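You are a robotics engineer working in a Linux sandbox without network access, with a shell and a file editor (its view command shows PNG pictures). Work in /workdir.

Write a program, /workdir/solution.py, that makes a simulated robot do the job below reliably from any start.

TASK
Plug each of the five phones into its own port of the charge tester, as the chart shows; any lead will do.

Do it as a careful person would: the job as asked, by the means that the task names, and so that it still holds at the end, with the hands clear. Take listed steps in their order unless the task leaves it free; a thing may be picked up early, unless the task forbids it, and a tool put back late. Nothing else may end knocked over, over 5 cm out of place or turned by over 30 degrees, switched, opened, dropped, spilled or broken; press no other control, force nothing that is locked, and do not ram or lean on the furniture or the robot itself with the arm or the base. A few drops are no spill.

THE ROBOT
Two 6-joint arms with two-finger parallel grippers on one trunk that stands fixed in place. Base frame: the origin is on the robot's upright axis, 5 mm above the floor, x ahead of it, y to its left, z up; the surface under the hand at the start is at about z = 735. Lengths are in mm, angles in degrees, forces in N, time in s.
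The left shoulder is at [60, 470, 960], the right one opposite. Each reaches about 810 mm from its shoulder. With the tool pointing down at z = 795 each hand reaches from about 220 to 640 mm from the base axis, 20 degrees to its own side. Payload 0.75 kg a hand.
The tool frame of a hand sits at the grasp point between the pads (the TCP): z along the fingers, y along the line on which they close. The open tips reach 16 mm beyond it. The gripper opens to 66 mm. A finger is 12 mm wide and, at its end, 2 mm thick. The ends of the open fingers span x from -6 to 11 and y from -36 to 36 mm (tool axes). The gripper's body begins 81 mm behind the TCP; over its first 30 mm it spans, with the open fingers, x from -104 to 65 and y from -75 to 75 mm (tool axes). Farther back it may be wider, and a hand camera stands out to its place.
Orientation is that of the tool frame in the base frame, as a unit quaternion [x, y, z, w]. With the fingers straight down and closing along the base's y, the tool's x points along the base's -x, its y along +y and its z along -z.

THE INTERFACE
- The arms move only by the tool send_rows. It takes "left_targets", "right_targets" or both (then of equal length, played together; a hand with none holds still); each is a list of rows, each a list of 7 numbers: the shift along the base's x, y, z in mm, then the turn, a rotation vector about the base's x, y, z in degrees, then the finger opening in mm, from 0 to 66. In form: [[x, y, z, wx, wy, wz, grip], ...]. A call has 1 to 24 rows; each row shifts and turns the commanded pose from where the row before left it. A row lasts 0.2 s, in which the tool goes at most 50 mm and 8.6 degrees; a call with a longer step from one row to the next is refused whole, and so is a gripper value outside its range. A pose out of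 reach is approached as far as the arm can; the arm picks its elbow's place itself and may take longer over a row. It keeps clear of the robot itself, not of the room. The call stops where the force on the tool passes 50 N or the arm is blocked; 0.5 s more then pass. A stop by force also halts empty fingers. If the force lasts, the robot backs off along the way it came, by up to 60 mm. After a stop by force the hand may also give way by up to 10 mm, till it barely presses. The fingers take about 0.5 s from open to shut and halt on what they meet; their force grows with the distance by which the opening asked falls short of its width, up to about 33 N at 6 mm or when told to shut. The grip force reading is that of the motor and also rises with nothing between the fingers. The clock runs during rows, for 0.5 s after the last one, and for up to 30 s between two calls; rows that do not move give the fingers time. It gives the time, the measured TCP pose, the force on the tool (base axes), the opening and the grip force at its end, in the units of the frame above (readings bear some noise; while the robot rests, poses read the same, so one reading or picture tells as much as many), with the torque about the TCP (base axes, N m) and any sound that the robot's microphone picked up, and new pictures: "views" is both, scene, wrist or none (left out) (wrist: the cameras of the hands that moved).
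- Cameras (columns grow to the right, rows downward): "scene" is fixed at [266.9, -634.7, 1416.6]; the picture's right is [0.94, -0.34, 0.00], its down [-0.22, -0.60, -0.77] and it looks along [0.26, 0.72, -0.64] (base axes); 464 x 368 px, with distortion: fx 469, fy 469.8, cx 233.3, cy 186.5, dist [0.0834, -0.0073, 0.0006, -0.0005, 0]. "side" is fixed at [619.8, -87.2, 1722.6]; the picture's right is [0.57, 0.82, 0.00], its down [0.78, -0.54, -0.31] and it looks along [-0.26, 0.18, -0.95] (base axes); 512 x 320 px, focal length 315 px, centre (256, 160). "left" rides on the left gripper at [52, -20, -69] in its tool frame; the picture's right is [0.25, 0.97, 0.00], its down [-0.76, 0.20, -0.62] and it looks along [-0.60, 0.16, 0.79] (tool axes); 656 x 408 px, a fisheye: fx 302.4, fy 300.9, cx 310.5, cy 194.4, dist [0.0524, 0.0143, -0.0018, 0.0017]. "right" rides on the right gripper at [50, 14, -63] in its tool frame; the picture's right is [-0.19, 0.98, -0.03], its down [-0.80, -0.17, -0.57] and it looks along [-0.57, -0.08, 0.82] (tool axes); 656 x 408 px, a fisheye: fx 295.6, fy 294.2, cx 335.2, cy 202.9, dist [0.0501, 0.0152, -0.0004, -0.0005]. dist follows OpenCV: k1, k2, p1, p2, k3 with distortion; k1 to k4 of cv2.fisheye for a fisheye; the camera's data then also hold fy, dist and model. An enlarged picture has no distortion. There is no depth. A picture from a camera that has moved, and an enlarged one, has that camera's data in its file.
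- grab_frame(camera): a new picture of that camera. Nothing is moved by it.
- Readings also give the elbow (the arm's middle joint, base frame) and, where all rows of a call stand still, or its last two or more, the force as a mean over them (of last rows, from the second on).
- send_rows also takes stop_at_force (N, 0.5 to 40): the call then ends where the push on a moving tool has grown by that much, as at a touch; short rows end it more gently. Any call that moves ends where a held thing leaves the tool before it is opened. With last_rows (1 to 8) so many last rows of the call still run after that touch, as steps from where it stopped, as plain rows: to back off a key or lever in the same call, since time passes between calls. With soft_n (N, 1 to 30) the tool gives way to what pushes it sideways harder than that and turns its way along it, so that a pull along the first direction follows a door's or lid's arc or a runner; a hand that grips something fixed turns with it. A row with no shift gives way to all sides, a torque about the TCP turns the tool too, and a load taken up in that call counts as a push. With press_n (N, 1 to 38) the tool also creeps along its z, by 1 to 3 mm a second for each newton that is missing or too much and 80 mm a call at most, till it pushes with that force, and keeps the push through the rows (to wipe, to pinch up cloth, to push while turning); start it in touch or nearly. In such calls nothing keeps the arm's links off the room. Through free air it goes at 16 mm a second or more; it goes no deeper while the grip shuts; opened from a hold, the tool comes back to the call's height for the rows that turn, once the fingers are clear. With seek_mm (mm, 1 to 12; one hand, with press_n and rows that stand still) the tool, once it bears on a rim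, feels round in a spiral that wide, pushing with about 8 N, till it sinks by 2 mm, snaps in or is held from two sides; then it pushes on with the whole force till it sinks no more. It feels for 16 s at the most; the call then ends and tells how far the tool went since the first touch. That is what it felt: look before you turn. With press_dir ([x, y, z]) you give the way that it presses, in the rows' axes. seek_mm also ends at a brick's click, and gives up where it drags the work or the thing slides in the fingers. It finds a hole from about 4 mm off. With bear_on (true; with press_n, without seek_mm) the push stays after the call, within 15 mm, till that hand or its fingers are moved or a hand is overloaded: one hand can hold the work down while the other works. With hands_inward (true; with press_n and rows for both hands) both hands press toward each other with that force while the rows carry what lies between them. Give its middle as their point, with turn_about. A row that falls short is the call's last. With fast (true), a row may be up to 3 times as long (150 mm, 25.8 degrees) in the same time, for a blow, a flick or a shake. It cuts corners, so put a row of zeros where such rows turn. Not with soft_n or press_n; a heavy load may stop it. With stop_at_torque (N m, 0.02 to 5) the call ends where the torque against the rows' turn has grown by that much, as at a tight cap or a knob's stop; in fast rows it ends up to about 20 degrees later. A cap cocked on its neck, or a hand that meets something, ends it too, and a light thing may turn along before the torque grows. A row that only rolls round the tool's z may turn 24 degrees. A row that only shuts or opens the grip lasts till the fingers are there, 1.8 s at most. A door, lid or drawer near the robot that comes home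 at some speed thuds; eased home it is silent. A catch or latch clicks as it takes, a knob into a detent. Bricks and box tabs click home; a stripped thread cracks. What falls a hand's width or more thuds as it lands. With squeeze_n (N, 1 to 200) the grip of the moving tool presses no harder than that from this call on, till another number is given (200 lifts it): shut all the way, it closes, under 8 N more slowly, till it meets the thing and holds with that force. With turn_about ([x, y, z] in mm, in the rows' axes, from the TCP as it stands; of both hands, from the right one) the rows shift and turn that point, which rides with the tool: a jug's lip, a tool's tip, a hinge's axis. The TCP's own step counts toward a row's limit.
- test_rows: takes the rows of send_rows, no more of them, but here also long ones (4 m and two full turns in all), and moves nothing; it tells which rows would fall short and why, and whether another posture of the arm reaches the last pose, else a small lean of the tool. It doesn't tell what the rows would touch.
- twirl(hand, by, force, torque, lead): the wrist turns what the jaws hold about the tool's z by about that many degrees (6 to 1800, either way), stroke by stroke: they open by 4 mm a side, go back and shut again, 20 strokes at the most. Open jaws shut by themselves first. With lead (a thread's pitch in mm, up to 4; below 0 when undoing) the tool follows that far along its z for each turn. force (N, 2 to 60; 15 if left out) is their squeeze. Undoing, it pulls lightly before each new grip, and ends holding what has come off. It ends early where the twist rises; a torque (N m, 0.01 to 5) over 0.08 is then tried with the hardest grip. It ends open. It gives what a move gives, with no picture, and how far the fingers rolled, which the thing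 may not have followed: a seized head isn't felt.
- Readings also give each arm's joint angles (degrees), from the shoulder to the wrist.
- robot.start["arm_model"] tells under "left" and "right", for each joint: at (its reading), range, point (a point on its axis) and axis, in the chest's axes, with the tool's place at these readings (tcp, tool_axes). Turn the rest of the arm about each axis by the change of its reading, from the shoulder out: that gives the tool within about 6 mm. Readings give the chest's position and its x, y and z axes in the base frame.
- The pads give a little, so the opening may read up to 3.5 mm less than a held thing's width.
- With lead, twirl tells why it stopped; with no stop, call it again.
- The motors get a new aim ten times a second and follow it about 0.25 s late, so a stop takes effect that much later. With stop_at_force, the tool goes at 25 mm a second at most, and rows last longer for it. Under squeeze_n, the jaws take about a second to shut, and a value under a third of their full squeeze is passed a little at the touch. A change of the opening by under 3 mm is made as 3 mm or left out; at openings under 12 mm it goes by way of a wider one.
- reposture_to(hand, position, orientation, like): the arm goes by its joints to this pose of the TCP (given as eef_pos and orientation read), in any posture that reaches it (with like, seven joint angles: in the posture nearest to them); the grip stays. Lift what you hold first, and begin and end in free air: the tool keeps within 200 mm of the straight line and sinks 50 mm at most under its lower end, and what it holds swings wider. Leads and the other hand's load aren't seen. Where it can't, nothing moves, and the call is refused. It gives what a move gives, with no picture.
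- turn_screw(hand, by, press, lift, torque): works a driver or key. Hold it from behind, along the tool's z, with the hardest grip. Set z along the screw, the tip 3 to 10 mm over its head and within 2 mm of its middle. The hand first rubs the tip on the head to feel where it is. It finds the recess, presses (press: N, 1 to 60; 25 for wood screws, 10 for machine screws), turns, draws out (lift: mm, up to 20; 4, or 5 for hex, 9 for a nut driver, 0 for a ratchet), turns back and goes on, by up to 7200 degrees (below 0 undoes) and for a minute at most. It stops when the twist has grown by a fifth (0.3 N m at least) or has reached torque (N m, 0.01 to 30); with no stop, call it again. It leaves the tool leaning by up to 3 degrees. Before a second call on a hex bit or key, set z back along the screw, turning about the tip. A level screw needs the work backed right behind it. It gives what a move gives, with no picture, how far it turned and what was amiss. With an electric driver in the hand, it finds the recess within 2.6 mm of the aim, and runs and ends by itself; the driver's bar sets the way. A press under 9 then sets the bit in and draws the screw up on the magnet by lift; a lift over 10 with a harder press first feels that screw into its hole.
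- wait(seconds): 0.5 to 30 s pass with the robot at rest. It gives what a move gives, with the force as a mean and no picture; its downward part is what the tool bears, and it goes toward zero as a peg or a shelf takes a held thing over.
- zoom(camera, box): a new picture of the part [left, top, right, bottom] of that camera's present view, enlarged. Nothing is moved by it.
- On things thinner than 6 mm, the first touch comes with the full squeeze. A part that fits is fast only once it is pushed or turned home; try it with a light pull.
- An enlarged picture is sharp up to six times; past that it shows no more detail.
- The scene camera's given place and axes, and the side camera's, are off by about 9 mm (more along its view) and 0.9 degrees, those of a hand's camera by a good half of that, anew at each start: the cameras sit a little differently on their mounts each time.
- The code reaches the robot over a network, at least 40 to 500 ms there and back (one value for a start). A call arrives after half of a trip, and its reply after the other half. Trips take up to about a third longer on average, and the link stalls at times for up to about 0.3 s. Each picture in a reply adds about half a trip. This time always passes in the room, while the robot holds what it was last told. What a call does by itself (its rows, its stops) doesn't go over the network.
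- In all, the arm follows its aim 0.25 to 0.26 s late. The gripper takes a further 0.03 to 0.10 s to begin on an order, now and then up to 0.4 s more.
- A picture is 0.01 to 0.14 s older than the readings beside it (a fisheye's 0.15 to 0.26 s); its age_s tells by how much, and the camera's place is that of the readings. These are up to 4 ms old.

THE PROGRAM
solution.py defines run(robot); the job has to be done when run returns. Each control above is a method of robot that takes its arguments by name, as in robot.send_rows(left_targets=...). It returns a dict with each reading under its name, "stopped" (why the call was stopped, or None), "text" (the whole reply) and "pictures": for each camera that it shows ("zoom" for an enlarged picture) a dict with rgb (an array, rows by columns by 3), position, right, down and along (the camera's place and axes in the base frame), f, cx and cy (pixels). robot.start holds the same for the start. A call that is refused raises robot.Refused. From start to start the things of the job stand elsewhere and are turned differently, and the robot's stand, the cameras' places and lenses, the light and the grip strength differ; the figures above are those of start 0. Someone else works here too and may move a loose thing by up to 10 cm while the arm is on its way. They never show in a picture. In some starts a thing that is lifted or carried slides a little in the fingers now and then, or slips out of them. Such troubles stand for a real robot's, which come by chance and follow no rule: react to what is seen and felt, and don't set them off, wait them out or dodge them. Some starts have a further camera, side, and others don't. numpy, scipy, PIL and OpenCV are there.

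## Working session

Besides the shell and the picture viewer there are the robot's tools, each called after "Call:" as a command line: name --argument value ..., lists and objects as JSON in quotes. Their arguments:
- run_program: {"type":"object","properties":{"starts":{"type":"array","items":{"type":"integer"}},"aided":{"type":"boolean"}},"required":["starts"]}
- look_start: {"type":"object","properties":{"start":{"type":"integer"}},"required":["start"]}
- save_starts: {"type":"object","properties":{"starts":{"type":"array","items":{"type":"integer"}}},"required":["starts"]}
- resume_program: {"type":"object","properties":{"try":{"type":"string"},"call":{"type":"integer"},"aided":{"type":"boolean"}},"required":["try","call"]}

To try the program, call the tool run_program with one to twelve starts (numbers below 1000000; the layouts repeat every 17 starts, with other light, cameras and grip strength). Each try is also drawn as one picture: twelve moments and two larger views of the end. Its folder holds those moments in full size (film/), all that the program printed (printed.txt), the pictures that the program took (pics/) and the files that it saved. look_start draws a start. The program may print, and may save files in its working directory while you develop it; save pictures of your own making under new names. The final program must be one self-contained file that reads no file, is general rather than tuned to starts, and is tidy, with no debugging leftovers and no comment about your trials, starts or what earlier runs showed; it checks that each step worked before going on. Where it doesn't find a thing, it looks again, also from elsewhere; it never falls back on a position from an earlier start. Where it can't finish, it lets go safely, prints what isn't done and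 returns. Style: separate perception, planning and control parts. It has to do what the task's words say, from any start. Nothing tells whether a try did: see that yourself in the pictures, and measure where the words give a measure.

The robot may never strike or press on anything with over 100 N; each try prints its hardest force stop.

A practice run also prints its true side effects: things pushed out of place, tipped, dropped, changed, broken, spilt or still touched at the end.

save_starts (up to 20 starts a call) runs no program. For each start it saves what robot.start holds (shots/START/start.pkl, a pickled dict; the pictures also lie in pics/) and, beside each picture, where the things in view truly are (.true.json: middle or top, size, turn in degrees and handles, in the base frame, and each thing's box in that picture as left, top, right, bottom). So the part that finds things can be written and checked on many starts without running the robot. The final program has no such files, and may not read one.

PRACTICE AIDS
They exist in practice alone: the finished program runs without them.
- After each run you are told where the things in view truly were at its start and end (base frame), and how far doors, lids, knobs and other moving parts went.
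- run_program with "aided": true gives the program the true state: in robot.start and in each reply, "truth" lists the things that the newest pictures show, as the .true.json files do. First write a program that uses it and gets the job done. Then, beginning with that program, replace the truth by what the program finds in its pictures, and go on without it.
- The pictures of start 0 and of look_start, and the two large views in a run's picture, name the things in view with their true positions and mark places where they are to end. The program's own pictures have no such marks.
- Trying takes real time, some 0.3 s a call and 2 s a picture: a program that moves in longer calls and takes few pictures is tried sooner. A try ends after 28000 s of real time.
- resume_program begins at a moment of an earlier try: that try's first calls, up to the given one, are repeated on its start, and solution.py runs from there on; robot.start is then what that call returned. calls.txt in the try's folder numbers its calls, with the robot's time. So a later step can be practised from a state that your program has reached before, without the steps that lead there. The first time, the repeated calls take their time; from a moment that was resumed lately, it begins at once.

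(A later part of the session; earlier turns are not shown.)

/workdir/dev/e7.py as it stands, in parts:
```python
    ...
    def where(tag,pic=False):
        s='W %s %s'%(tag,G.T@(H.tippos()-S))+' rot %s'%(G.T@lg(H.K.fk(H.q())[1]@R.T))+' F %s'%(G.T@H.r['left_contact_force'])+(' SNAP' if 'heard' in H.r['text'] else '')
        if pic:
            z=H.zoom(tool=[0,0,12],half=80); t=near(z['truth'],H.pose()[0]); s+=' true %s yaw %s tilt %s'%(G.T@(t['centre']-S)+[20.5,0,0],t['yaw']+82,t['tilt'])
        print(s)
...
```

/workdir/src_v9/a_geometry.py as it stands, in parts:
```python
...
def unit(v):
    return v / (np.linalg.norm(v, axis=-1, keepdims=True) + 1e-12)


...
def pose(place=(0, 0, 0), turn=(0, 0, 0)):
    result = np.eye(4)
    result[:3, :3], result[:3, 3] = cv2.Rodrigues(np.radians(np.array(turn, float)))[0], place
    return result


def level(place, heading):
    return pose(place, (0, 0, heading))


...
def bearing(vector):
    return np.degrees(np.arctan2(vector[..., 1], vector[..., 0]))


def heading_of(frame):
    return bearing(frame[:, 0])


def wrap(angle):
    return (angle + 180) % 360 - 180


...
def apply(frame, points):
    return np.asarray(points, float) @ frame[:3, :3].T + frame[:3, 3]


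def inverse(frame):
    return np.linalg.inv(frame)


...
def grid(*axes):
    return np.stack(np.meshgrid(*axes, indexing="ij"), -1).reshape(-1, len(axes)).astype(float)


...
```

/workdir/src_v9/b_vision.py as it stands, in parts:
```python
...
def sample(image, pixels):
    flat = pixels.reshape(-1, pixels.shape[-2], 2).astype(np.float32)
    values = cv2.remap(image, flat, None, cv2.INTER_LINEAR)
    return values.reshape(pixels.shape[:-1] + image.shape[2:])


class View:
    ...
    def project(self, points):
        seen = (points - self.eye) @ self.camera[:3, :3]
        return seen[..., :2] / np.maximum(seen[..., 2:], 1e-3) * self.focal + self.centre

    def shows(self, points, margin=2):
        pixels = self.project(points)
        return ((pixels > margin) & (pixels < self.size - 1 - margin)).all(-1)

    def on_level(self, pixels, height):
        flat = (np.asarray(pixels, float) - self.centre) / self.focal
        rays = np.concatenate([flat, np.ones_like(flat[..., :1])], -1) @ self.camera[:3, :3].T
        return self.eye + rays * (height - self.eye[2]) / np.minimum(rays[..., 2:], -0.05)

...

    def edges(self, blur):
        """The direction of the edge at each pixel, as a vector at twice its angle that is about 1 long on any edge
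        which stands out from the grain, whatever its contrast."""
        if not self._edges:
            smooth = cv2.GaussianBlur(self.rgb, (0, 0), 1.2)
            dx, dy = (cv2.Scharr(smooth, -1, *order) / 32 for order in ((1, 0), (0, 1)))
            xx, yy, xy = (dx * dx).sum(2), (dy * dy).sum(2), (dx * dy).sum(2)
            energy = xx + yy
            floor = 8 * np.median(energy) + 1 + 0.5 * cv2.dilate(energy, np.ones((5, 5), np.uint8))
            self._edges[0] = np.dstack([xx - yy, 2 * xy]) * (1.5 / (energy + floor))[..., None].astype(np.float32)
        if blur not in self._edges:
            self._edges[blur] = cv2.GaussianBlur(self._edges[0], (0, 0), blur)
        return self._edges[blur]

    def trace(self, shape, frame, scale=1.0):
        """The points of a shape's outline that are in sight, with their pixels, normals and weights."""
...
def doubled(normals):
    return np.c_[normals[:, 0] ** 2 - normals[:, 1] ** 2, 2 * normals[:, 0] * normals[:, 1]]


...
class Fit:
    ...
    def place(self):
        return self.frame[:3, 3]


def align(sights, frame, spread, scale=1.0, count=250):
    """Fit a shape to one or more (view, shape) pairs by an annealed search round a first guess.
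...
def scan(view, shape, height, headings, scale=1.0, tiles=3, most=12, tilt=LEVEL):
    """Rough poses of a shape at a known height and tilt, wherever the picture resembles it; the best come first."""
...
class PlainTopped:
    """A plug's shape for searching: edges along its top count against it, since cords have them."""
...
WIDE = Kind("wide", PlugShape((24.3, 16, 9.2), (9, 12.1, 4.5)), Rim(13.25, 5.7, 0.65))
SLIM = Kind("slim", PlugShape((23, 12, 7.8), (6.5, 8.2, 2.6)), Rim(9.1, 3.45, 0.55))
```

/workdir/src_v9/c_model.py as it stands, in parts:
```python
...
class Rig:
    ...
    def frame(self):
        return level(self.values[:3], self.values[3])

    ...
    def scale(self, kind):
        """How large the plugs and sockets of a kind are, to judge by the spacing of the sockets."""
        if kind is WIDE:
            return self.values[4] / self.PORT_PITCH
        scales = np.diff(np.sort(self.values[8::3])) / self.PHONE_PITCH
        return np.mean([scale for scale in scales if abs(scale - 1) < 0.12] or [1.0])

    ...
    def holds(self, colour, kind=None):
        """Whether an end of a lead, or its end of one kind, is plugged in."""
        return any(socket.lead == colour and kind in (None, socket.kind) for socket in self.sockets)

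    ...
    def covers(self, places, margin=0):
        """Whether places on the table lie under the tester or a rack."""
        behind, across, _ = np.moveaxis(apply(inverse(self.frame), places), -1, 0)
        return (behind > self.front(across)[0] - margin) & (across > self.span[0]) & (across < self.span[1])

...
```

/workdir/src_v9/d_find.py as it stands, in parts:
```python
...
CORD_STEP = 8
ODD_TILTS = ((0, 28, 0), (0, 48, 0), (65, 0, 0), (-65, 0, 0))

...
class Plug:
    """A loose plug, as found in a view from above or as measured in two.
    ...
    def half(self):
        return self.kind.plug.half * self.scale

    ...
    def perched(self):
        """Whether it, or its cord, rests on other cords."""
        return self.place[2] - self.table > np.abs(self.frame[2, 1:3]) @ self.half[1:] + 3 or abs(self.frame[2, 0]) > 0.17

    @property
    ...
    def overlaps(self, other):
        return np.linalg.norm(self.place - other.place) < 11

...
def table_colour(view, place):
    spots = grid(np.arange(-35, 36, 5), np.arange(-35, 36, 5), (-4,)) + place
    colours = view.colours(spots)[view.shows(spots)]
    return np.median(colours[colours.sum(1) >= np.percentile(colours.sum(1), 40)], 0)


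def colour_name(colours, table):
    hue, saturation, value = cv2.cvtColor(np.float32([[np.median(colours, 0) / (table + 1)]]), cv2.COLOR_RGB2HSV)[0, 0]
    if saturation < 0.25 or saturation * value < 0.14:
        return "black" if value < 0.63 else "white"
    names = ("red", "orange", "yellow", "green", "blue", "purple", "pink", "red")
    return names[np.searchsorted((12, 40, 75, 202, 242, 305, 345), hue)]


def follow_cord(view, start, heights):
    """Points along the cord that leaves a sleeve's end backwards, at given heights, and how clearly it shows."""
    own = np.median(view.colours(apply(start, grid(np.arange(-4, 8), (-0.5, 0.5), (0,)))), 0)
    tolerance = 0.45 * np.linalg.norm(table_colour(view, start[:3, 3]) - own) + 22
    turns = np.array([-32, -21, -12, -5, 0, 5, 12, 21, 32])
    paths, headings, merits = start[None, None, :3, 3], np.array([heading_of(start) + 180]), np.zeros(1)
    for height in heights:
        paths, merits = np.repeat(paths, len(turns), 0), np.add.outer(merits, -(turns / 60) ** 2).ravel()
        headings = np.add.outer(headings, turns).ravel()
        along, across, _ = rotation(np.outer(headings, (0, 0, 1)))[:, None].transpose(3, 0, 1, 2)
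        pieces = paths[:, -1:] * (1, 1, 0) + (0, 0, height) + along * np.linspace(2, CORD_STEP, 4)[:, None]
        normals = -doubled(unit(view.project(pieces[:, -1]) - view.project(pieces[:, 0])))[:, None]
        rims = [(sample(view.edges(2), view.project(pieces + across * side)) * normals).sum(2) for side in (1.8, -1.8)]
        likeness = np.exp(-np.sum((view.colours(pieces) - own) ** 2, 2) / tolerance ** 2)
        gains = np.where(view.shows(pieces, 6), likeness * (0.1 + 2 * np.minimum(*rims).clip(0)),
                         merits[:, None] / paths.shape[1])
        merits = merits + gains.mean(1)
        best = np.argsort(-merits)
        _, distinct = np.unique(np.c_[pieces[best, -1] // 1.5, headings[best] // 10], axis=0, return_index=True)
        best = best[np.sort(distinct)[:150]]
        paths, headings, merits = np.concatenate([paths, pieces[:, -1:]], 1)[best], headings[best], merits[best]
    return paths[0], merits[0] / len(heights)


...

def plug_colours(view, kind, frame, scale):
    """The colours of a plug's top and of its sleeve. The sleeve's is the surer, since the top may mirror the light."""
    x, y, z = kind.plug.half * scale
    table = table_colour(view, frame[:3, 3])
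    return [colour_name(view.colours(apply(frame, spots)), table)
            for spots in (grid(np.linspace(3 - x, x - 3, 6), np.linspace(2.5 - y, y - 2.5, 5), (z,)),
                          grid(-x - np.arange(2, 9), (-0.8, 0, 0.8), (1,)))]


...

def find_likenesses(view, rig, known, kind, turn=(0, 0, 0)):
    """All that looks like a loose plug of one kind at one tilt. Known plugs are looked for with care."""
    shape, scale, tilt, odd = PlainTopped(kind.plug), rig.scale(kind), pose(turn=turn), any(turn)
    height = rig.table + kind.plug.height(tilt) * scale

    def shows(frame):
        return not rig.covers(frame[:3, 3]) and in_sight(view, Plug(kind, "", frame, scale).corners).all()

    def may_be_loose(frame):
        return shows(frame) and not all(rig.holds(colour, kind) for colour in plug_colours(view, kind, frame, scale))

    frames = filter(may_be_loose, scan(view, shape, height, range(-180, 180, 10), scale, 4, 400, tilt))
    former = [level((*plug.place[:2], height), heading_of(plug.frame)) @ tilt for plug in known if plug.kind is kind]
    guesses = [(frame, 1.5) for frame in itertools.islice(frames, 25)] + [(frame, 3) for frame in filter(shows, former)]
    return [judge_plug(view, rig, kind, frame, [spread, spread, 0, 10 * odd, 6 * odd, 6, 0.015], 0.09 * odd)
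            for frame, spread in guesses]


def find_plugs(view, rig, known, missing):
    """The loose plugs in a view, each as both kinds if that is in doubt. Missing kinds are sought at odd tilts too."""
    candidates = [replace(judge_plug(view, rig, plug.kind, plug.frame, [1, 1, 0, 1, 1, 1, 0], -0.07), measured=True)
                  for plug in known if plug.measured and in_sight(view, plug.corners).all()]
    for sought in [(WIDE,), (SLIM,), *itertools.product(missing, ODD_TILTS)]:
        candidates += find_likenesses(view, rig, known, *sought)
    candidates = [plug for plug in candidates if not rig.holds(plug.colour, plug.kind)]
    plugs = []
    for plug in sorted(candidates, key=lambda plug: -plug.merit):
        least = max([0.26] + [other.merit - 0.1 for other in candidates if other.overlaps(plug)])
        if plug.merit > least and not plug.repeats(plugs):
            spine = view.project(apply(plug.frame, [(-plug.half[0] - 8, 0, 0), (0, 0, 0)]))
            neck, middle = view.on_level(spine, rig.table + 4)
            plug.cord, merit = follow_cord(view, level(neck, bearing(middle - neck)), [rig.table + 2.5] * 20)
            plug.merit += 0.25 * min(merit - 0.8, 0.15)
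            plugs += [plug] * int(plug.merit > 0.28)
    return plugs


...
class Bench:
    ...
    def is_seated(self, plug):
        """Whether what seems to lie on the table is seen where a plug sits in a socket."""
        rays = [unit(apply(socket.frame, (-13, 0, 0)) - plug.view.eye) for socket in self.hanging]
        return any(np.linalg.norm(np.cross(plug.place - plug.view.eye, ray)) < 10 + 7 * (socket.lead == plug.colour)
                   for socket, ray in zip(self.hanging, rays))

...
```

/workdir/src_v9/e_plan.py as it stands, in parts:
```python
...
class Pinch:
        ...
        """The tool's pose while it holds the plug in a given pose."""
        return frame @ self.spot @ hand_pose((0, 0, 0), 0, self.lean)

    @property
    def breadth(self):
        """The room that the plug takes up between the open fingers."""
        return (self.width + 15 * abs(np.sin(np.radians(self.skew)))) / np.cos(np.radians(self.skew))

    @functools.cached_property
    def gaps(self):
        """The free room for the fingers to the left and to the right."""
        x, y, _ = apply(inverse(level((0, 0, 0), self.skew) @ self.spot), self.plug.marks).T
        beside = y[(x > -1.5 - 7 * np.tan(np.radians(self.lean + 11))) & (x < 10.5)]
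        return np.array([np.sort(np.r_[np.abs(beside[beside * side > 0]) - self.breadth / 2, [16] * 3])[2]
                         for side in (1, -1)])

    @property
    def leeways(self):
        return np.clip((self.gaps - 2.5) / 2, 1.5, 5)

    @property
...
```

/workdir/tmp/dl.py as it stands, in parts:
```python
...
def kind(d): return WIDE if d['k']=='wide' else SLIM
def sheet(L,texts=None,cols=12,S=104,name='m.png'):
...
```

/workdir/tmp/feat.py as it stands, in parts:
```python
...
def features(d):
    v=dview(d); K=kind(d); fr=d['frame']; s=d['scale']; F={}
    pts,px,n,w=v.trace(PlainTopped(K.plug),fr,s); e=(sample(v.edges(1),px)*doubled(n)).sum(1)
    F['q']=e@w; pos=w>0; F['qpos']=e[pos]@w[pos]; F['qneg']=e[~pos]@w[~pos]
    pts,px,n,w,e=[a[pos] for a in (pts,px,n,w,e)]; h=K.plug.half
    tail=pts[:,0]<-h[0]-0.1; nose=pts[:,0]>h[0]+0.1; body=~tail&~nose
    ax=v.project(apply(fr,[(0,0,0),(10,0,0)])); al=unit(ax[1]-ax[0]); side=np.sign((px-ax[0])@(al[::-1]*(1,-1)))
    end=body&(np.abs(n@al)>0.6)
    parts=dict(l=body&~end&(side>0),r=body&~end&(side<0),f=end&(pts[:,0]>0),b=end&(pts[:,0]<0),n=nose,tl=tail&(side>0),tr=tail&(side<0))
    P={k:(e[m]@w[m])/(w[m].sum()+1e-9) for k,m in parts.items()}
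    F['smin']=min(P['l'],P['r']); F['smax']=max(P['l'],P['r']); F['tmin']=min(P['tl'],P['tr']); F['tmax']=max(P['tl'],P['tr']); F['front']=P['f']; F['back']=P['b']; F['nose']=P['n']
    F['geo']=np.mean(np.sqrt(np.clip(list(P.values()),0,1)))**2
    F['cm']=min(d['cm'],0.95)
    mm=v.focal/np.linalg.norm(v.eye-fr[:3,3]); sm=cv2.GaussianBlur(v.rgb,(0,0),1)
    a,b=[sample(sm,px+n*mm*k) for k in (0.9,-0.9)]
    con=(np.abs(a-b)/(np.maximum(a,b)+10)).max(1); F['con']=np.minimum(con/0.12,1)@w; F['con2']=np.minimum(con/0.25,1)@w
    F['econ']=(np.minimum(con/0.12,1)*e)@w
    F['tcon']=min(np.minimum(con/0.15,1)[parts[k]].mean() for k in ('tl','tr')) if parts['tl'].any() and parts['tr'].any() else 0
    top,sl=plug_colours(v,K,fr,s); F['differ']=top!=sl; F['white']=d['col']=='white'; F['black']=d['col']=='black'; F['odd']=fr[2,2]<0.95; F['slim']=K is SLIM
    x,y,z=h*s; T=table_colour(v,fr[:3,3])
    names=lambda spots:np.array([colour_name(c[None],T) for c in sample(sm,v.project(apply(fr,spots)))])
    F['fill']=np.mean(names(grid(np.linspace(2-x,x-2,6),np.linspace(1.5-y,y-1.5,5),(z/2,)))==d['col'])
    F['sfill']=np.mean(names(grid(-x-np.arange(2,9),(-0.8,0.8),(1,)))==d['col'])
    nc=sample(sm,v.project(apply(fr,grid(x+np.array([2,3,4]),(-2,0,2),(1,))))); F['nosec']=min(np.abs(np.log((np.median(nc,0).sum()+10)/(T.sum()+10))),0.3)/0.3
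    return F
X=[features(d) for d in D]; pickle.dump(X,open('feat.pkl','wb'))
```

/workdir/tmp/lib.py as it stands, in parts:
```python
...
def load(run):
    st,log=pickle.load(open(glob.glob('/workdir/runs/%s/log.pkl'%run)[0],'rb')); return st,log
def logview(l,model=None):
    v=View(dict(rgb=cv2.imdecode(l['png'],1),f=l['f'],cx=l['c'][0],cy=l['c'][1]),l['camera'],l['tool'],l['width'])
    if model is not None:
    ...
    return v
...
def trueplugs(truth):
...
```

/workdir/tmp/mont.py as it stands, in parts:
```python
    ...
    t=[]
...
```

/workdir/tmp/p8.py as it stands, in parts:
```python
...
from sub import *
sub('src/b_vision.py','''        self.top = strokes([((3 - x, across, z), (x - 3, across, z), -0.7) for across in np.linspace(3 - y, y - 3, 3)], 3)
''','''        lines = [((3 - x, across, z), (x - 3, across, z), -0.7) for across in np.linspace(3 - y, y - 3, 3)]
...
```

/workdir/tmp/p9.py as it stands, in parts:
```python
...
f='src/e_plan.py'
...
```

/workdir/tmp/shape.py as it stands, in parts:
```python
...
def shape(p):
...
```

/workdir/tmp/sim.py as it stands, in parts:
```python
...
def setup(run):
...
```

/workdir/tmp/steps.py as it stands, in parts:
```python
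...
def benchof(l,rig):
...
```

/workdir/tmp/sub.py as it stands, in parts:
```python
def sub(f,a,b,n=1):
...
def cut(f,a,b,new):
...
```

View /workdir/tmp/m.png

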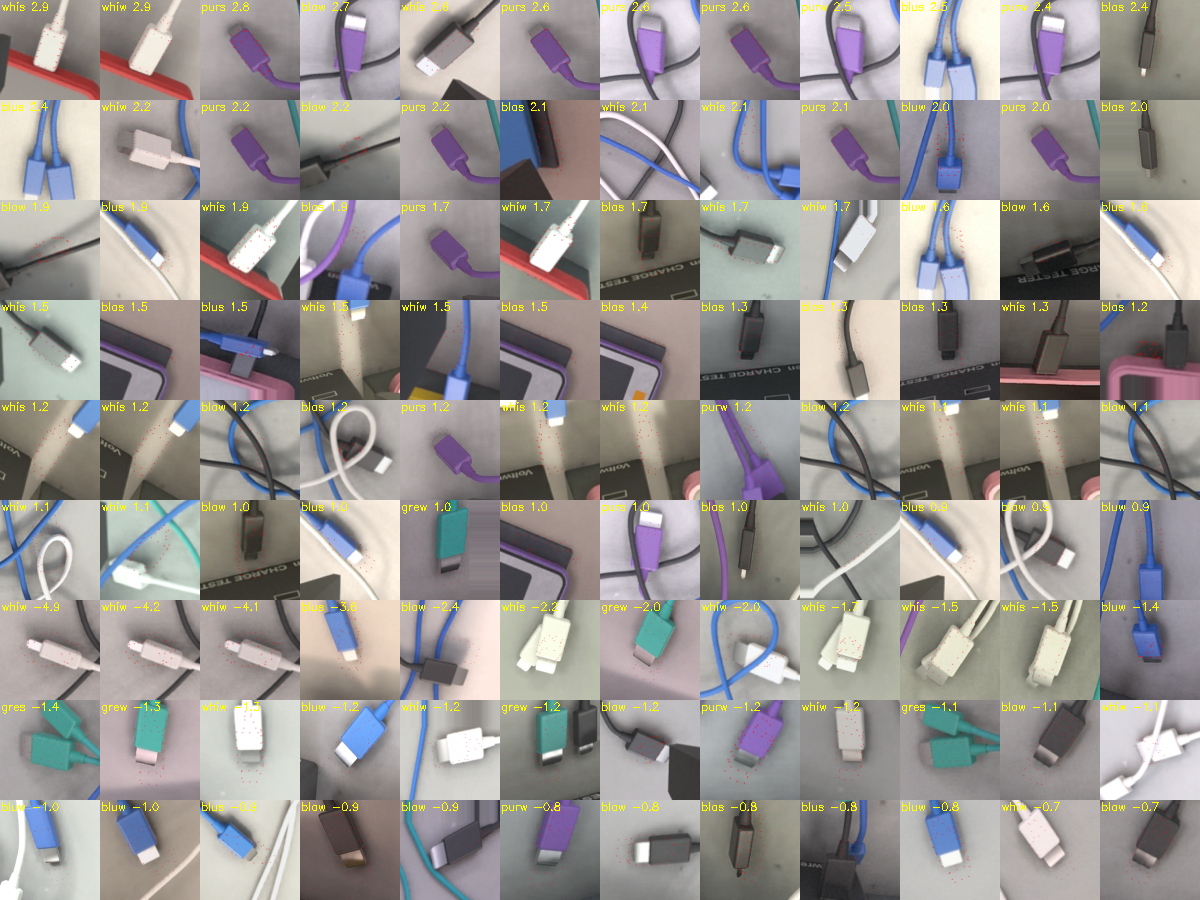

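```bash
cd /workdir/tmp && cat sub.py && cat > p14.py <<'E'
from sub import *
sub('b_vision','''    def edges(self, blur):''','''    @functools.cached_property
    def smooth(self):
        return cv2.GaussianBlur(self.rgb, (0, 0), 1.2)

    def edges(self, blur):''')
sub('b_vision','''            smooth = cv2.GaussianBlur(self.rgb, (0, 0), 1.2)
            dx, dy = (cv2.Scharr(smooth,''','''            dx, dy = (cv2.Scharr(self.smooth,''')
sub('d_find','''        return self.place[2] - self.table > np.abs(self.frame[2, 1:3]) @ self.half[1:] + 3 or abs(self.frame[2, 0]) > 0.17
''','''        clearance = self.place[2] - self.table - np.abs(self.frame[2, 1:3]) @ self.half[1:]
        return clearance > 3 or abs(self.frame[2, 0]) > 0.17
''')
cut('d_find','def colour_name(','def follow_cord','''def colour_names(colours, table):
    hue, saturation, value = cv2.cvtColor(np.float32([colours / (table + 1)]), cv2.COLOR_RGB2HSV)[0].T
    hues = np.array(("red", "orange", "yellow", "green", "blue", "purple", "pink", "red"))
    return np.where((saturation < 0.25) | (saturation * value < 0.14), np.where(value < 0.63, "black", "white"),
                    hues[np.searchsorted((12, 40, 75, 202, 242, 305, 345), hue)])


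''')
cut('d_find','def plug_colours(','def find_likenesses','''def plug_colour(view, rig, kind, frame):
    """The colour of a loose plug, and how much of it has that colour.

    The sleeve counts for more than the top, which may mirror the light. Cords may hang over either.
    """
    x, y, z = kind.plug.half * rig.scale(kind)
    spots = np.vstack([grid(np.linspace(3 - x, x - 3, 5), np.linspace(2 - y, y - 2, 4), (z,)),
                       grid(-x - np.linspace(1, 8, 9), (-1, 0, 1), (1,))])
    names = colour_names(sample(view.smooth, view.project(apply(frame, spots))), table_colour(view, frame[:3, 3]))
    shares = {str(name): np.mean(names == name) * (not rig.holds(name, kind)) for name in np.unique(names)}
    return max(shares.items(), key=lambda item: item[1])


def distinctness(view, shape, fit):
    """How much of a plug's outline has a contrast that no shadow has, and how well its fainter flank shows."""
    points, pixels, normals, weights = view.trace(shape, fit.frame, fit.scale)
    eye = apply(inverse(fit.frame), view.eye)
    one, other = (sample(view.smooth, pixels + normals * side * view.focal / np.linalg.norm(eye)) for side in (1, -1))
    contrasts = (np.abs(one - other) / (np.maximum(one, other) + 10)).max(1)
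    edges = (sample(view.edges(1), pixels) * doubled(normals)).sum(1)
    sides = np.sign(points @ (0, eye[2], -eye[1])) * (np.abs(points[:, 0]) < shape.half[0] - shape.ROUNDING)
    flanks = [np.average(edges[sides == side], weights=weights[sides == side]) for side in (1, -1)]
    return (4 * contrasts).clip(max=1) @ weights, min(flanks)


def judge_plug(view, rig, kind, guess, spread, doubt):
    """The plug that fits best near a guess."""
    fit = align([(view, PlainTopped(kind.plug))], guess, spread, rig.scale(kind), count=100)
    contrast, flank = distinctness(view, kind.plug, fit)
    colour, share = plug_colour(view, rig, kind, fit.frame)
    doubt += 0.15 + np.interp(share, (0.15, 0.35, 0.8), (0.5, 0.08, 0)) + 0.025 * (kind is SLIM)
    merit = 0.5 * fit.quality + 0.4 * contrast + 0.2 * flank - doubt
    return Plug(kind, colour, fit.frame, rig.scale(kind), rig.table, merit, view)


''')
sub('d_find','''        return shows(frame) and not all(rig.holds(colour, kind) for colour in plug_colours(view, kind, frame, scale))
''','''        return shows(frame) and plug_colour(view, rig, kind, frame)[1] > 0.25
''')
sub('d_find','''    candidates = [plug for plug in candidates if not rig.holds(plug.colour, plug.kind)]
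''','')
sub('d_find','0.09 * odd','0.08 * odd')
E
python3 p14.py; grep -n "colour_name(" ../src/*.py
cat > t93.py <<'E'
# t93.py part: rerun find_plugs on hard + ordinary logged views -> res/<SRC>_<part>.pkl
from why import *
import os
part=int(sys.argv[1]); SEL=pickle.load(open('sel.pkl','rb')); out=[]
for run in sorted(SEL)[part::2]:
    st,log,rig,arms,pairs=setup(run)
    for l in log:
        if l['kind']=='view' and l['index'] in SEL[run]:
            i=log.index(l) if 0 else next(j for j,x in enumerate(log) if x is l)
            steps=[x for x in log[i:] if x['kind']=='step'] or [x for x in log if x['kind']=='step'][-1:]
            b=benchof(steps[0],rig); v=logview(l); T=trueplugs(l['truth'])
            P=[p for p in find_plugs(v,rig,[],[WIDE if k=='wide' else SLIM for k in SEL[run][l['index']]]) if not b.is_seated(p)]
            for p in P:
                near=[t for t in T if np.linalg.norm(np.cross(t[2]+(0,0,2)-v.eye,unit(p.place-v.eye)))<14]
                same=[t for t in near if t[0]==p.colour and abs(wrap(t[3]-heading_of(p.frame)))<30]
                label='false' if not near else 'wrong' if not same else 'seated' if same[0][2][2]>rig.table+25 else 'true' if any(t[1]==p.kind.name for t in same) else 'kind'
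                u,w=np.round(v.project(p.place)).astype(int); a,t=max(u-110,0),max(w-110,0)
                out.append(dict(run=run,view=l['index'],label=label,k=p.kind.name,col=p.colour,frame=p.frame,merit=p.merit,scale=p.scale,table=rig.table,best=not any(o.overlaps(p) and o.merit>p.merit for o in P),
                    crop=dict(rgb=v.rgb[t:w+110,a:u+110].astype(np.uint8),e=v._edges[0][t:w+110,a:u+110].astype(np.float16),f=v.focal,c=v.centre-(a,t),camera=v.camera,tool=v.tool,opening=v.opening)))
pickle.dump(out,open('res/%s_%d.pkl'%(os.environ.get('SRC','src'),part),'wb'))
E
mkdir -p res; python3 - <<'E'
from dl import *
rng=np.random.default_rng(0); SEL=collections.defaultdict(dict)
for lab,n in (('missed',90),('false',70)):
    L=[d for d in D if d['label']==lab]; cnt=collections.Counter(); k=0
    for i in rng.permutation(len(L)):
        d=L[i]; cnt[d['run']]+=1
        if cnt[d['run']]<=(6 if lab=='missed' else 3) and k<n: k+=1; SEL[d['run']][d['view']]=[d['k']] if d['frame'][2,2]<0.95 else []
pickle.dump(dict(SEL),open('sel.pkl','wb')); print(sum(map(len,SEL.values())))
pickle.dump([(d['run'],d['view'],d['col'],d['k'],d['label'],d['merit']) for d in D if d['view'] in SEL.get(d['run'],())],open('selold.pkl','wb'))
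E
time (timeout 560 python3 t93.py 0 & timeout 560 python3 t93.py 1; wait)
```

```text
def sub(f,a,b,n=1):
    f='/workdir/'+f; s=open(f).read(); assert s.count(a)>=1,('missing',a); assert n==0 or s.count(a)==n,('count',s.count(a),a); open(f,'w').write(s.replace(a,b))

def cut(f,a,b,new):
    f='/workdir/'+f; s=open(f).read(); i=s.index(a); j=s.index(b,i) if b else len(s); open(f,'w').write(s[:i]+new+s[j:])
../src/d_find.py:210:def colour_name(colours, table):
../src/d_find.py:252:    return [colour_name(view.colours(apply(frame, spots)), table)
149Traceback (most recent call last):
  File "/workdir/tmp/p14.py", line 2, in <module>
    sub('b_vision','''    def edges(self, blur):''','''    @functools.cached_property
    ~~~^^^^^^^^^^^^^^^^^^^^^^^^^^^^^^^^^^^^^^^^^^^^^^^^^^^^^^^^^^^^^^^^^^^^^^^^^^^^^^
        def smooth(self):
        ^^^^^^^^^^^^^^^^^
            return cv2.GaussianBlur(self.rgb, (0, 0), 1.2)
            ^^^^^^^^^^^^^^^^^^^^^^^^^^^^^^^^^^^^^^^^^^^^^^
    
    
        def edges(self, blur):''')
        ^^^^^^^^^^^^^^^^^^^^^^^^^^
  File "/workdir/tmp/sub.py", line 2, in sub
    f='/workdir/'+f; s=open(f).read(); assert s.count(a)>=1,('missing',a); assert n==0 or s.count(a)==n,('count',s.count(a),a); open(f,'w').write(s.replace(a,b))
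                       ~~~~^^^
FileNotFoundError: [Errno 2] No such file or directory: '/workdir/b_vision'

real	6m25.212s
user	11m35.215s
sys	0m1.999s
```

```bash
cd /workdir/tmp && for i in 0 1; do mv res/src_$i.pkl res/old_$i.pkl; done; sed -i "s#f='/workdir/'+f;#f='/workdir/'+(f if '.' in f else 'src/%s.py'%f);#" sub.py && python3 p14.py && python3 -c "import lib" && cat > t94.py <<'E'
from lib import *
import dl
OLD=pickle.load(open('selold.pkl','rb')); want={o[:4] for o in OLD if o[4]=='missed'}
def res(n): return [d for i in (0,1) for d in pickle.load(open('res/%s_%d.pkl'%(n,i),'rb'))]
if __name__=='__main__':
  for n in sys.argv[1:]:
    R=res(n)
    for thr in (0.28,0.32,0.36,0.4,0.45,0.5):
        L=[d for d in R if d['merit']>thr and d['best']]; c=collections.Counter(d['label'] for d in L); T={(d['run'],d['view'],d['col'],d['k']) for d in L if d['label']=='true'}
        print(n,thr,'true',len(T),'hard %d/%d'%(len(T&want),len(want)),{k:c[k] for k in ('false','wrong','kind','seated')})
    print({c:np.percentile([d['merit'] for d in R if d['label']=='true' and d['col']==c],(25,50,90)) for c in ('white','black','blue')})
E
time (timeout 560 python3 t93.py 0 & timeout 560 python3 t93.py 1; wait); python3 t94.py old src
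```

```text
old 0.28 true 148 hard 8/85 {'false': 39, 'wrong': 14, 'kind': 10, 'seated': 2}
old 0.32 true 142 hard 4/85 {'false': 16, 'wrong': 7, 'kind': 7, 'seated': 2}
old 0.36 true 134 hard 1/85 {'false': 6, 'wrong': 4, 'kind': 4, 'seated': 0}
old 0.4 true 129 hard 0/85 {'false': 0, 'wrong': 3, 'kind': 2, 'seated': 0}
old 0.45 true 113 hard 0/85 {'false': 0, 'wrong': 1, 'kind': 1, 'seated': 0}
old 0.5 true 93 hard 0/85 {'false': 0, 'wrong': 1, 'kind': 0, 'seated': 0}
{'white': array([0.41, 0.46, 0.54]), 'black': array([0.44, 0.51, 0.59]), 'blue': array([0.57, 0.61, 0.67])}
src 0.28 true 181 hard 38/85 {'false': 32, 'wrong': 13, 'kind': 6, 'seated': 2}
src 0.32 true 179 hard 36/85 {'false': 24, 'wrong': 12, 'kind': 5, 'seated': 1}
src 0.36 true 170 hard 27/85 {'false': 8, 'wrong': 10, 'kind': 4, 'seated': 0}
src 0.4 true 162 hard 21/85 {'false': 2, 'wrong': 7, 'kind': 3, 'seated': 0}
src 0.45 true 150 hard 14/85 {'false': 0, 'wrong': 6, 'kind': 0, 'seated': 0}
src 0.5 true 137 hard 6/85 {'false': 0, 'wrong': 3, 'kind': 0, 'seated': 0}
{'white': array([0.46, 0.55, 0.66]), 'black': array([0.48, 0.58, 0.66]), 'blue': array([0.56, 0.67, 0.74])}
real	6m18.304s
user	11m21.191s
sys	0m2.665s
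```

```bash
cd /workdir/tmp && cat > t95.py <<'E'
from t94 import *
R=res('src'); L=sorted([d for d in R if d['merit']>0.33 and d['best'] and d['label'] in('false','wrong')],key=lambda d:-d['merit'])[:36]
T={(d['run'],d['view'],d['col'],d['k']) for d in R if d['label']=='true' and d['merit']>0.32}
M=[d for d in dl.D if d['label']=='missed' and (d['run'],d['view'],d['col'],d['k']) in want-T]
dl.sheet(L+M,['%s%s %.2f%s'%(d['col'][:3],d['k'][0],d['merit'],'!'*int(d['frame'][2,2]<.95)) for d in L]+['%s%s %s/%d'%(d['col'][:3],d['k'][0],d['run'][9:],d['view']) for d in M],cols=12,S=104)
E
python3 t95.py
```

```text
(no output)
```

View /workdir/tmp/m.png

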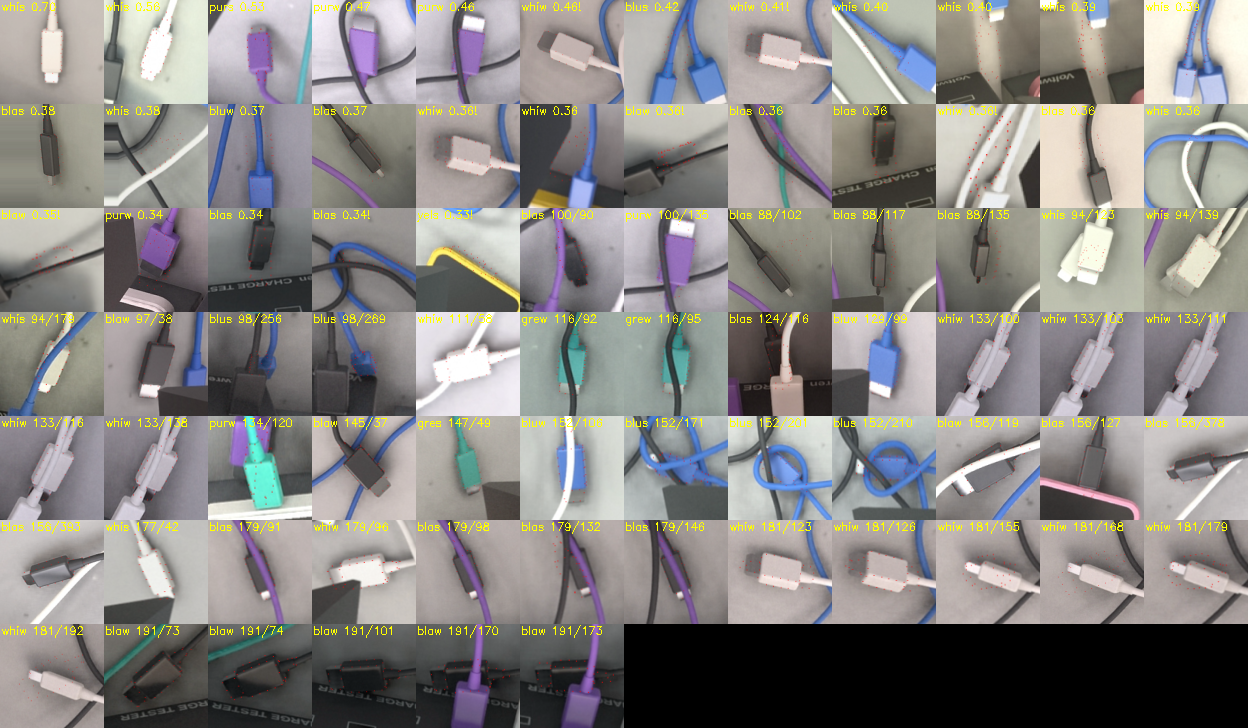

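```bash
cd /workdir/tmp && cat > t96.py <<'E'
from why import *
import dl
for key in sys.argv[1:]:
    r,i=key.split('/'); d=[d for d in dl.D if d['label']=='missed' and d['run'].endswith('t'+r) and d['view']==int(i)][0]
    st,log,rig,arms,pairs=setup(d['run']); j=next(j for j,l in enumerate(log) if l['kind']=='view' and l['index']==int(i))
    b=benchof(([x for x in log[j:] if x['kind']=='step'] or [x for x in log if x['kind']=='step'][-1:])[0],rig); v=logview(log[j]); K=dl.kind(d)
    odd=d['frame'][2,2]<0.95
    p=judge_plug(v,rig,K,d['frame'],[1,1,0,10*odd,5*odd,3,0.015],0); fit=align([(v,PlainTopped(K.plug))],p.frame,[.3,.3,0,0,0,1,0.015],p.scale)
    neck,middle=v.on_level(v.project(apply(p.frame,[(-p.half[0]-8,0,0),(0,0,0)])),rig.table+4); cm=follow_cord(v,level(neck,bearing(middle-neck)),[rig.table+2.5]*20)[1]
    ranks=[]
    for shape in (PlainTopped(K.plug),K.plug):
        F=scan(v,shape,p.place[2],range(-180,180,10),p.scale,4,400)
        F=[f for f in F if not rig.covers(f[:3,3]) and plug_colour(v,rig,K,f)[1]>0.25]
        ranks.append([(k,int(wrap(heading_of(f)-heading_of(p.frame)))) for k,f in enumerate(F) if np.linalg.norm(f[:3,3]-p.place)<4][:3])
    print(key,d['col'],d['k'],'odd'*int(odd),'merit %.2f q %.2f con %.2f flank %.2f cm %.2f'%(p.merit,fit.quality,*distinctness(v,K.plug,fit),cm),'%s %.2f'%plug_colour(v,rig,K,p.frame),'seated',b.is_seated(p),ranks)
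E
python3 t96.py 191/73 191/74 191/101 116/92 133/100 152/106 156/119 179/98 94/179 181/123 145/37 88/102 2>&1 | tail -12
```

```text
191/73 black wide  merit 0.36 q 0.27 con 0.76 flank 0.44 cm 0.87 black 0.72 seated False [[(41, 4)], [(18, 4), (52, 174)]]
191/74 black wide  merit 0.40 q 0.28 con 0.78 flank 0.51 cm 0.81 black 0.74 seated False [[(68, -95), (85, 4)], [(16, 4), (90, 174)]]
191/101 black wide  merit 0.36 q 0.26 con 0.82 flank 0.27 cm 0.67 black 0.94 seated False [[(48, 4)], [(14, 4), (112, 174)]]
116/92 green wide  merit 0.51 q 0.33 con 0.89 flank 0.69 cm 0.76 green 0.94 seated False [[(1, 102), (2, -87), (152, -7)], [(2, 2), (4, -7), (35, -167)]]
133/100 white wide  merit 0.46 q 0.28 con 0.82 flank 0.71 cm 0.80 white 1.00 seated False [[(150, 84), (171, -5)], [(8, 4), (13, 174)]]
152/106 blue wide  merit 0.36 q 0.39 con 0.84 flank 0.83 cm 0.97 blue 0.30 seated False [[(1, 5)], [(0, 5)]]
156/119 black wide  merit 0.10 q 0.33 con 0.79 flank 0.45 cm 1.07 black 0.23 seated False [[], []]
179/98 black slim  merit 0.15 q 0.30 con 0.89 flank 0.71 cm 1.18 black 0.23 seated False [[(0, -8)], [(7, -178)]]
94/179 white slim  merit 0.41 q 0.31 con 0.94 flank 0.61 cm 0.60 white 0.43 seated False [[(34, 0)], [(0, 0), (40, -169)]]
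181/123 white wide odd merit 0.43 q 0.44 con 0.72 flank 0.74 cm 0.67 white 0.43 seated False [[(4, 174), (8, 94), (41, 14)], [(1, 174)]]
145/37 black wide  merit 0.47 q 0.39 con 0.87 flank 0.41 cm 1.10 black 1.00 seated False [[(25, 65), (55, -4), (182, -84)], [(40, -4)]]
88/102 black slim  merit -0.50 q 0.17 con 0.24 flank -0.25 cm 0.10 black 0.17 seated False [[], []]
```

```bash
cd /workdir/tmp && for i in 0 1; do cp res/src_$i.pkl res/v1_$i.pkl; done; cat > p15.py <<'E'
from sub import *
sub('d_find','''    shape, scale, tilt, odd = PlainTopped(kind.plug), rig.scale(kind), pose(turn=turn), any(turn)
''','''    scale, tilt, odd = rig.scale(kind), pose(turn=turn), any(turn)
''')
sub('d_find','scan(view, shape, height, range(-180, 180, 10), scale, 4, 400, tilt)','scan(view, kind.plug, height, range(-180, 180, 10), scale, 4, 400, tilt)')
sub('d_find','islice(frames, 25)','islice(frames, 32)')
sub('d_find','''    The sleeve counts for more than the top, which may mirror the light. Cords may hang over either.
''','''    The sleeve counts for more than the top, which may mirror the light. Cords may hang over either, and white may be
    the table's.
''')
sub('d_find','''    return max(shares.items(), key=lambda item: item[1])
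''','''    colour = max(shares, key=shares.get)
    return colour, shares[colour] * (1 if colour == "white" else 1.4)
''')
sub('d_find','ODD_TILTS = ((0, 28, 0), (0, 48, 0), (65, 0, 0), (-65, 0, 0))','ODD_TILTS = ((0, 28, 0), (0, 48, 0), (50, 0, 0), (-50, 0, 0), (90, 0, 0))')
E
python3 p15.py; time (timeout 570 python3 t93.py 0 & timeout 570 python3 t93.py 1; wait); python3 t94.py src; python3 t95.py
```

```text
src 0.28 true 201 hard 57/85 {'false': 108, 'wrong': 12, 'kind': 8, 'seated': 2}
src 0.32 true 201 hard 57/85 {'false': 46, 'wrong': 12, 'kind': 7, 'seated': 1}
src 0.36 true 191 hard 47/85 {'false': 19, 'wrong': 9, 'kind': 4, 'seated': 0}
src 0.4 true 179 hard 38/85 {'false': 4, 'wrong': 7, 'kind': 4, 'seated': 0}
src 0.45 true 160 hard 24/85 {'false': 1, 'wrong': 6, 'kind': 0, 'seated': 0}
src 0.5 true 139 hard 9/85 {'false': 0, 'wrong': 3, 'kind': 0, 'seated': 0}
{'white': array([0.45, 0.52, 0.65]), 'black': array([0.44, 0.58, 0.66]), 'blue': array([0.52, 0.67, 0.74])}
real	7m5.194s
user	12m45.125s
sys	0m2.716s
```

View /workdir/tmp/m.png

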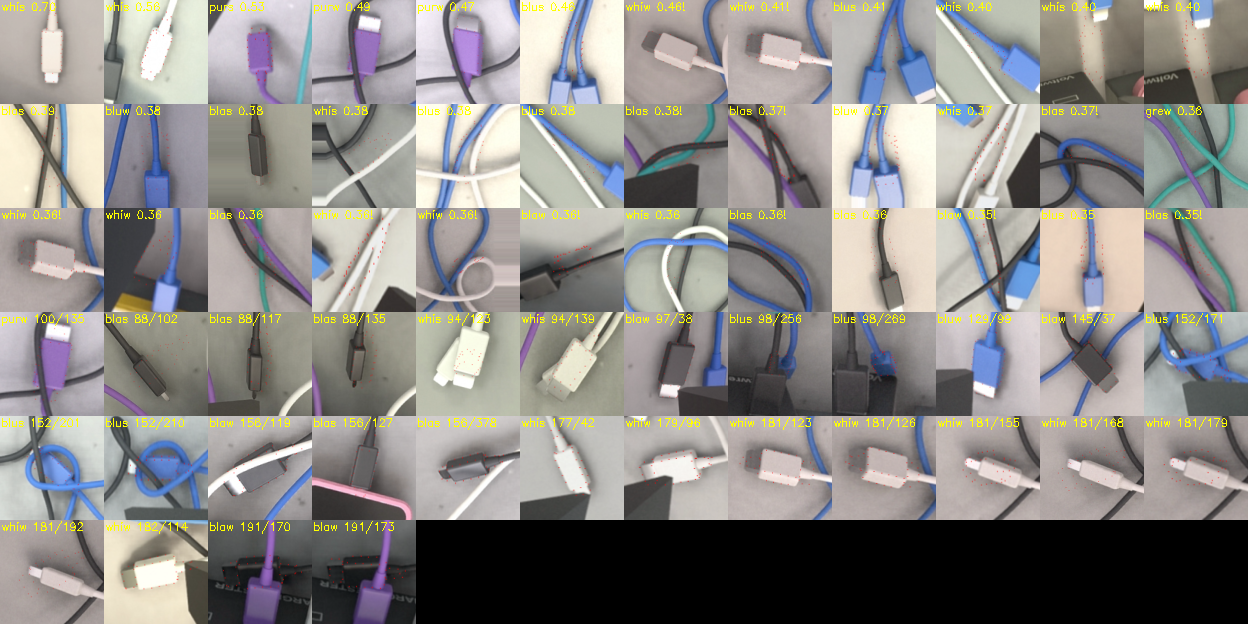

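```bash
cd /workdir/tmp && cat > t97.py <<'E'
from t94 import *
from scipy.optimize import minimize
src=open('feat.py').read().split('X=[features')[0].replace("from dl import *","from dl import dview,kind")
src=src.replace("top,sl=plug_colours(v,K,fr,s); F['differ']=top!=sl; ","").replace("F['cm']=min(d['cm'],0.95)","F['merit']=d['merit']").replace("np.array([colour_name(c[None],T) for c in sample(sm,v.project(apply(fr,spots)))])","colour_names(sample(sm,v.project(apply(fr,spots))),T)")
exec(src)
R=[d for d in res('src') if d['best'] and d['label'] in ('true','false')]; X=[features(d) for d in R]; y=np.array([1. if d['label']=='true' else -1 for d in R])
def fit(keys):
    A=np.array([[float(x[k]) for k in keys]+[1] for x in X]); f=lambda w:-np.log(0.01+0.98/(1+np.exp(-np.clip(y*(A@w),-30,30)))).sum()+1e-3*w@w
    r=minimize(f,np.zeros(A.shape[1])); return r.fun,r.x,A@r.x
print(fit(['merit'])[:2])
for k in sorted(X[0],key=lambda k:fit(['merit',k])[0])[:7]: print(k,*fit(['merit',k])[:2])
keys=['merit']
for i in range(3):
    keys.append(min((k for k in X[0] if k not in keys),key=lambda k:fit(keys+[k])[0])); print(keys,*fit(keys)[:2])
for k in ('front','back','fill','qneg','nose'): print(k,np.percentile([x[k] for x,t in zip(X,y) if t>0],(10,50,90)),np.percentile([x[k] for x,t in zip(X,y) if t<0],(10,50,90)))
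E
python3 t97.py
```

```text
(np.float64(67.06094896345951), array([ 39.07, -14.62]))
back 51.66312819947549 [ 33.74   4.99 -12.22]
con 61.755632182692466 [ 36.92   9.12 -21.42]
geo 61.85185600312901 [ 32.66  13.8  -15.79]
con2 63.49194807849375 [ 35.54   5.85 -17.42]
q 63.93995596446057 [ 32.67   7.34 -14.43]
fill 64.05154493139563 [ 37.1    2.25 -15.55]
tmax 64.34014256477367 [ 39.17  -4.88 -12.83]
['merit', 'back'] 51.66312819947549 [ 33.74   4.99 -12.22]
['merit', 'back', 'white'] 49.44380376429351 [ 35.71   5.46  -1.34 -12.54]
['merit', 'back', 'white', 'fill'] 47.192942089629234 [ 34.59   5.13  -1.91   2.57 -13.88]
front [0.   0.48 0.7 ] [-0.41 -0.1   0.66]
back [-0.01  0.33  0.52] [-0.55 -0.33 -0.07]
fill [0.63 1.   1.  ] [0.27 0.63 1.  ]
qneg [-0.06 -0.01  0.  ] [-0.14 -0.08 -0.02]
nose [0.09 0.31 0.55] [-0.05  0.09  0.49]
```

```bash
cd /workdir/tmp && cat > p16.py <<'E'
from sub import *
cut('d_find','def distinctness(','def find_likenesses','''def likeness(view, shape, fit):
    """How like a plug a fit looks. A shadow lacks its contrast, a cord its second flank, and two cords its back."""
    points, pixels, normals, weights = view.trace(shape, fit.frame, fit.scale)
    eye, x = apply(inverse(fit.frame), view.eye), points[:, 0]
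    one, other = (sample(view.smooth, pixels + normals * side * view.focal / np.linalg.norm(eye)) for side in (1, -1))
    contrast = (4 * np.abs(one - other) / (np.maximum(one, other) + 10)).max(1).clip(max=1) @ weights
    edges = (sample(view.edges(1), pixels) * doubled(normals)).sum(1)
    sides = np.sign(points @ (0, eye[2], -eye[1])) * (np.abs(x) < shape.half[0] - shape.ROUNDING)
    left, right, back = (edges[part] @ weights[part] / (weights[part].sum() + 1e-6)
                         for part in (sides > 0, sides < 0, (sides == 0) & (x < 0) & (x >= -shape.half[0])))
    return 0.5 * fit.quality + 0.4 * contrast + 0.2 * min(left, right) + 0.15 * back - 0.2


def judge_plug(view, rig, kind, guess, spread, doubt):
    """The plug that fits best near a guess."""
    fit = align([(view, PlainTopped(kind.plug))], guess, spread, rig.scale(kind), count=100)
    colour, share = plug_colour(view, rig, kind, fit.frame)
    doubt += np.interp(share, (0.15, 0.35, 0.8), (0.5, 0.08, 0)) + 0.025 * (kind is SLIM) + 0.025 * (colour == "white")
    return Plug(kind, colour, fit.frame, rig.scale(kind), rig.table, likeness(view, kind.plug, fit) - doubt, view)


''')
sub('d_find','''        likeness = np.exp(''','''        sameness = np.exp(''')
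sub('d_find','''likeness * (0.1 + 2''','''sameness * (0.1 + 2''')
sub('d_find','find_likenesses','find_candidates',0)
E
python3 p16.py; python3 - <<'E'
import pickle
S=pickle.load(open('sel.pkl','rb'))
for r,k,V in (('034_start181','wide',(155,168,179,192)),('020_start88','slim',(102,117,135)),('028_start156','slim',(378,))):
    for v in V: S[r][v]=[k]
pickle.dump(S,open('sel.pkl','wb'))
E
(timeout 570 python3 t93.py 0 & timeout 570 python3 t93.py 1; wait); python3 t94.py src; sed -i "s/d\['merit'\]>0.33/d['merit']>0.3/; s/>0.32}/>0.29}/" t95.py; python3 t95.py
```

```text
src 0.28 true 197 hard 54/85 {'false': 27, 'wrong': 15, 'kind': 7, 'seated': 1}
src 0.32 true 193 hard 50/85 {'false': 15, 'wrong': 10, 'kind': 6, 'seated': 1}
src 0.36 true 184 hard 41/85 {'false': 4, 'wrong': 9, 'kind': 5, 'seated': 0}
src 0.4 true 170 hard 32/85 {'false': 1, 'wrong': 7, 'kind': 3, 'seated': 0}
src 0.45 true 151 hard 17/85 {'false': 0, 'wrong': 7, 'kind': 1, 'seated': 0}
src 0.5 true 134 hard 7/85 {'false': 0, 'wrong': 4, 'kind': 1, 'seated': 0}
{'white': array([0.43, 0.52, 0.64]), 'black': array([0.43, 0.58, 0.68]), 'blue': array([0.55, 0.69, 0.79])}
```

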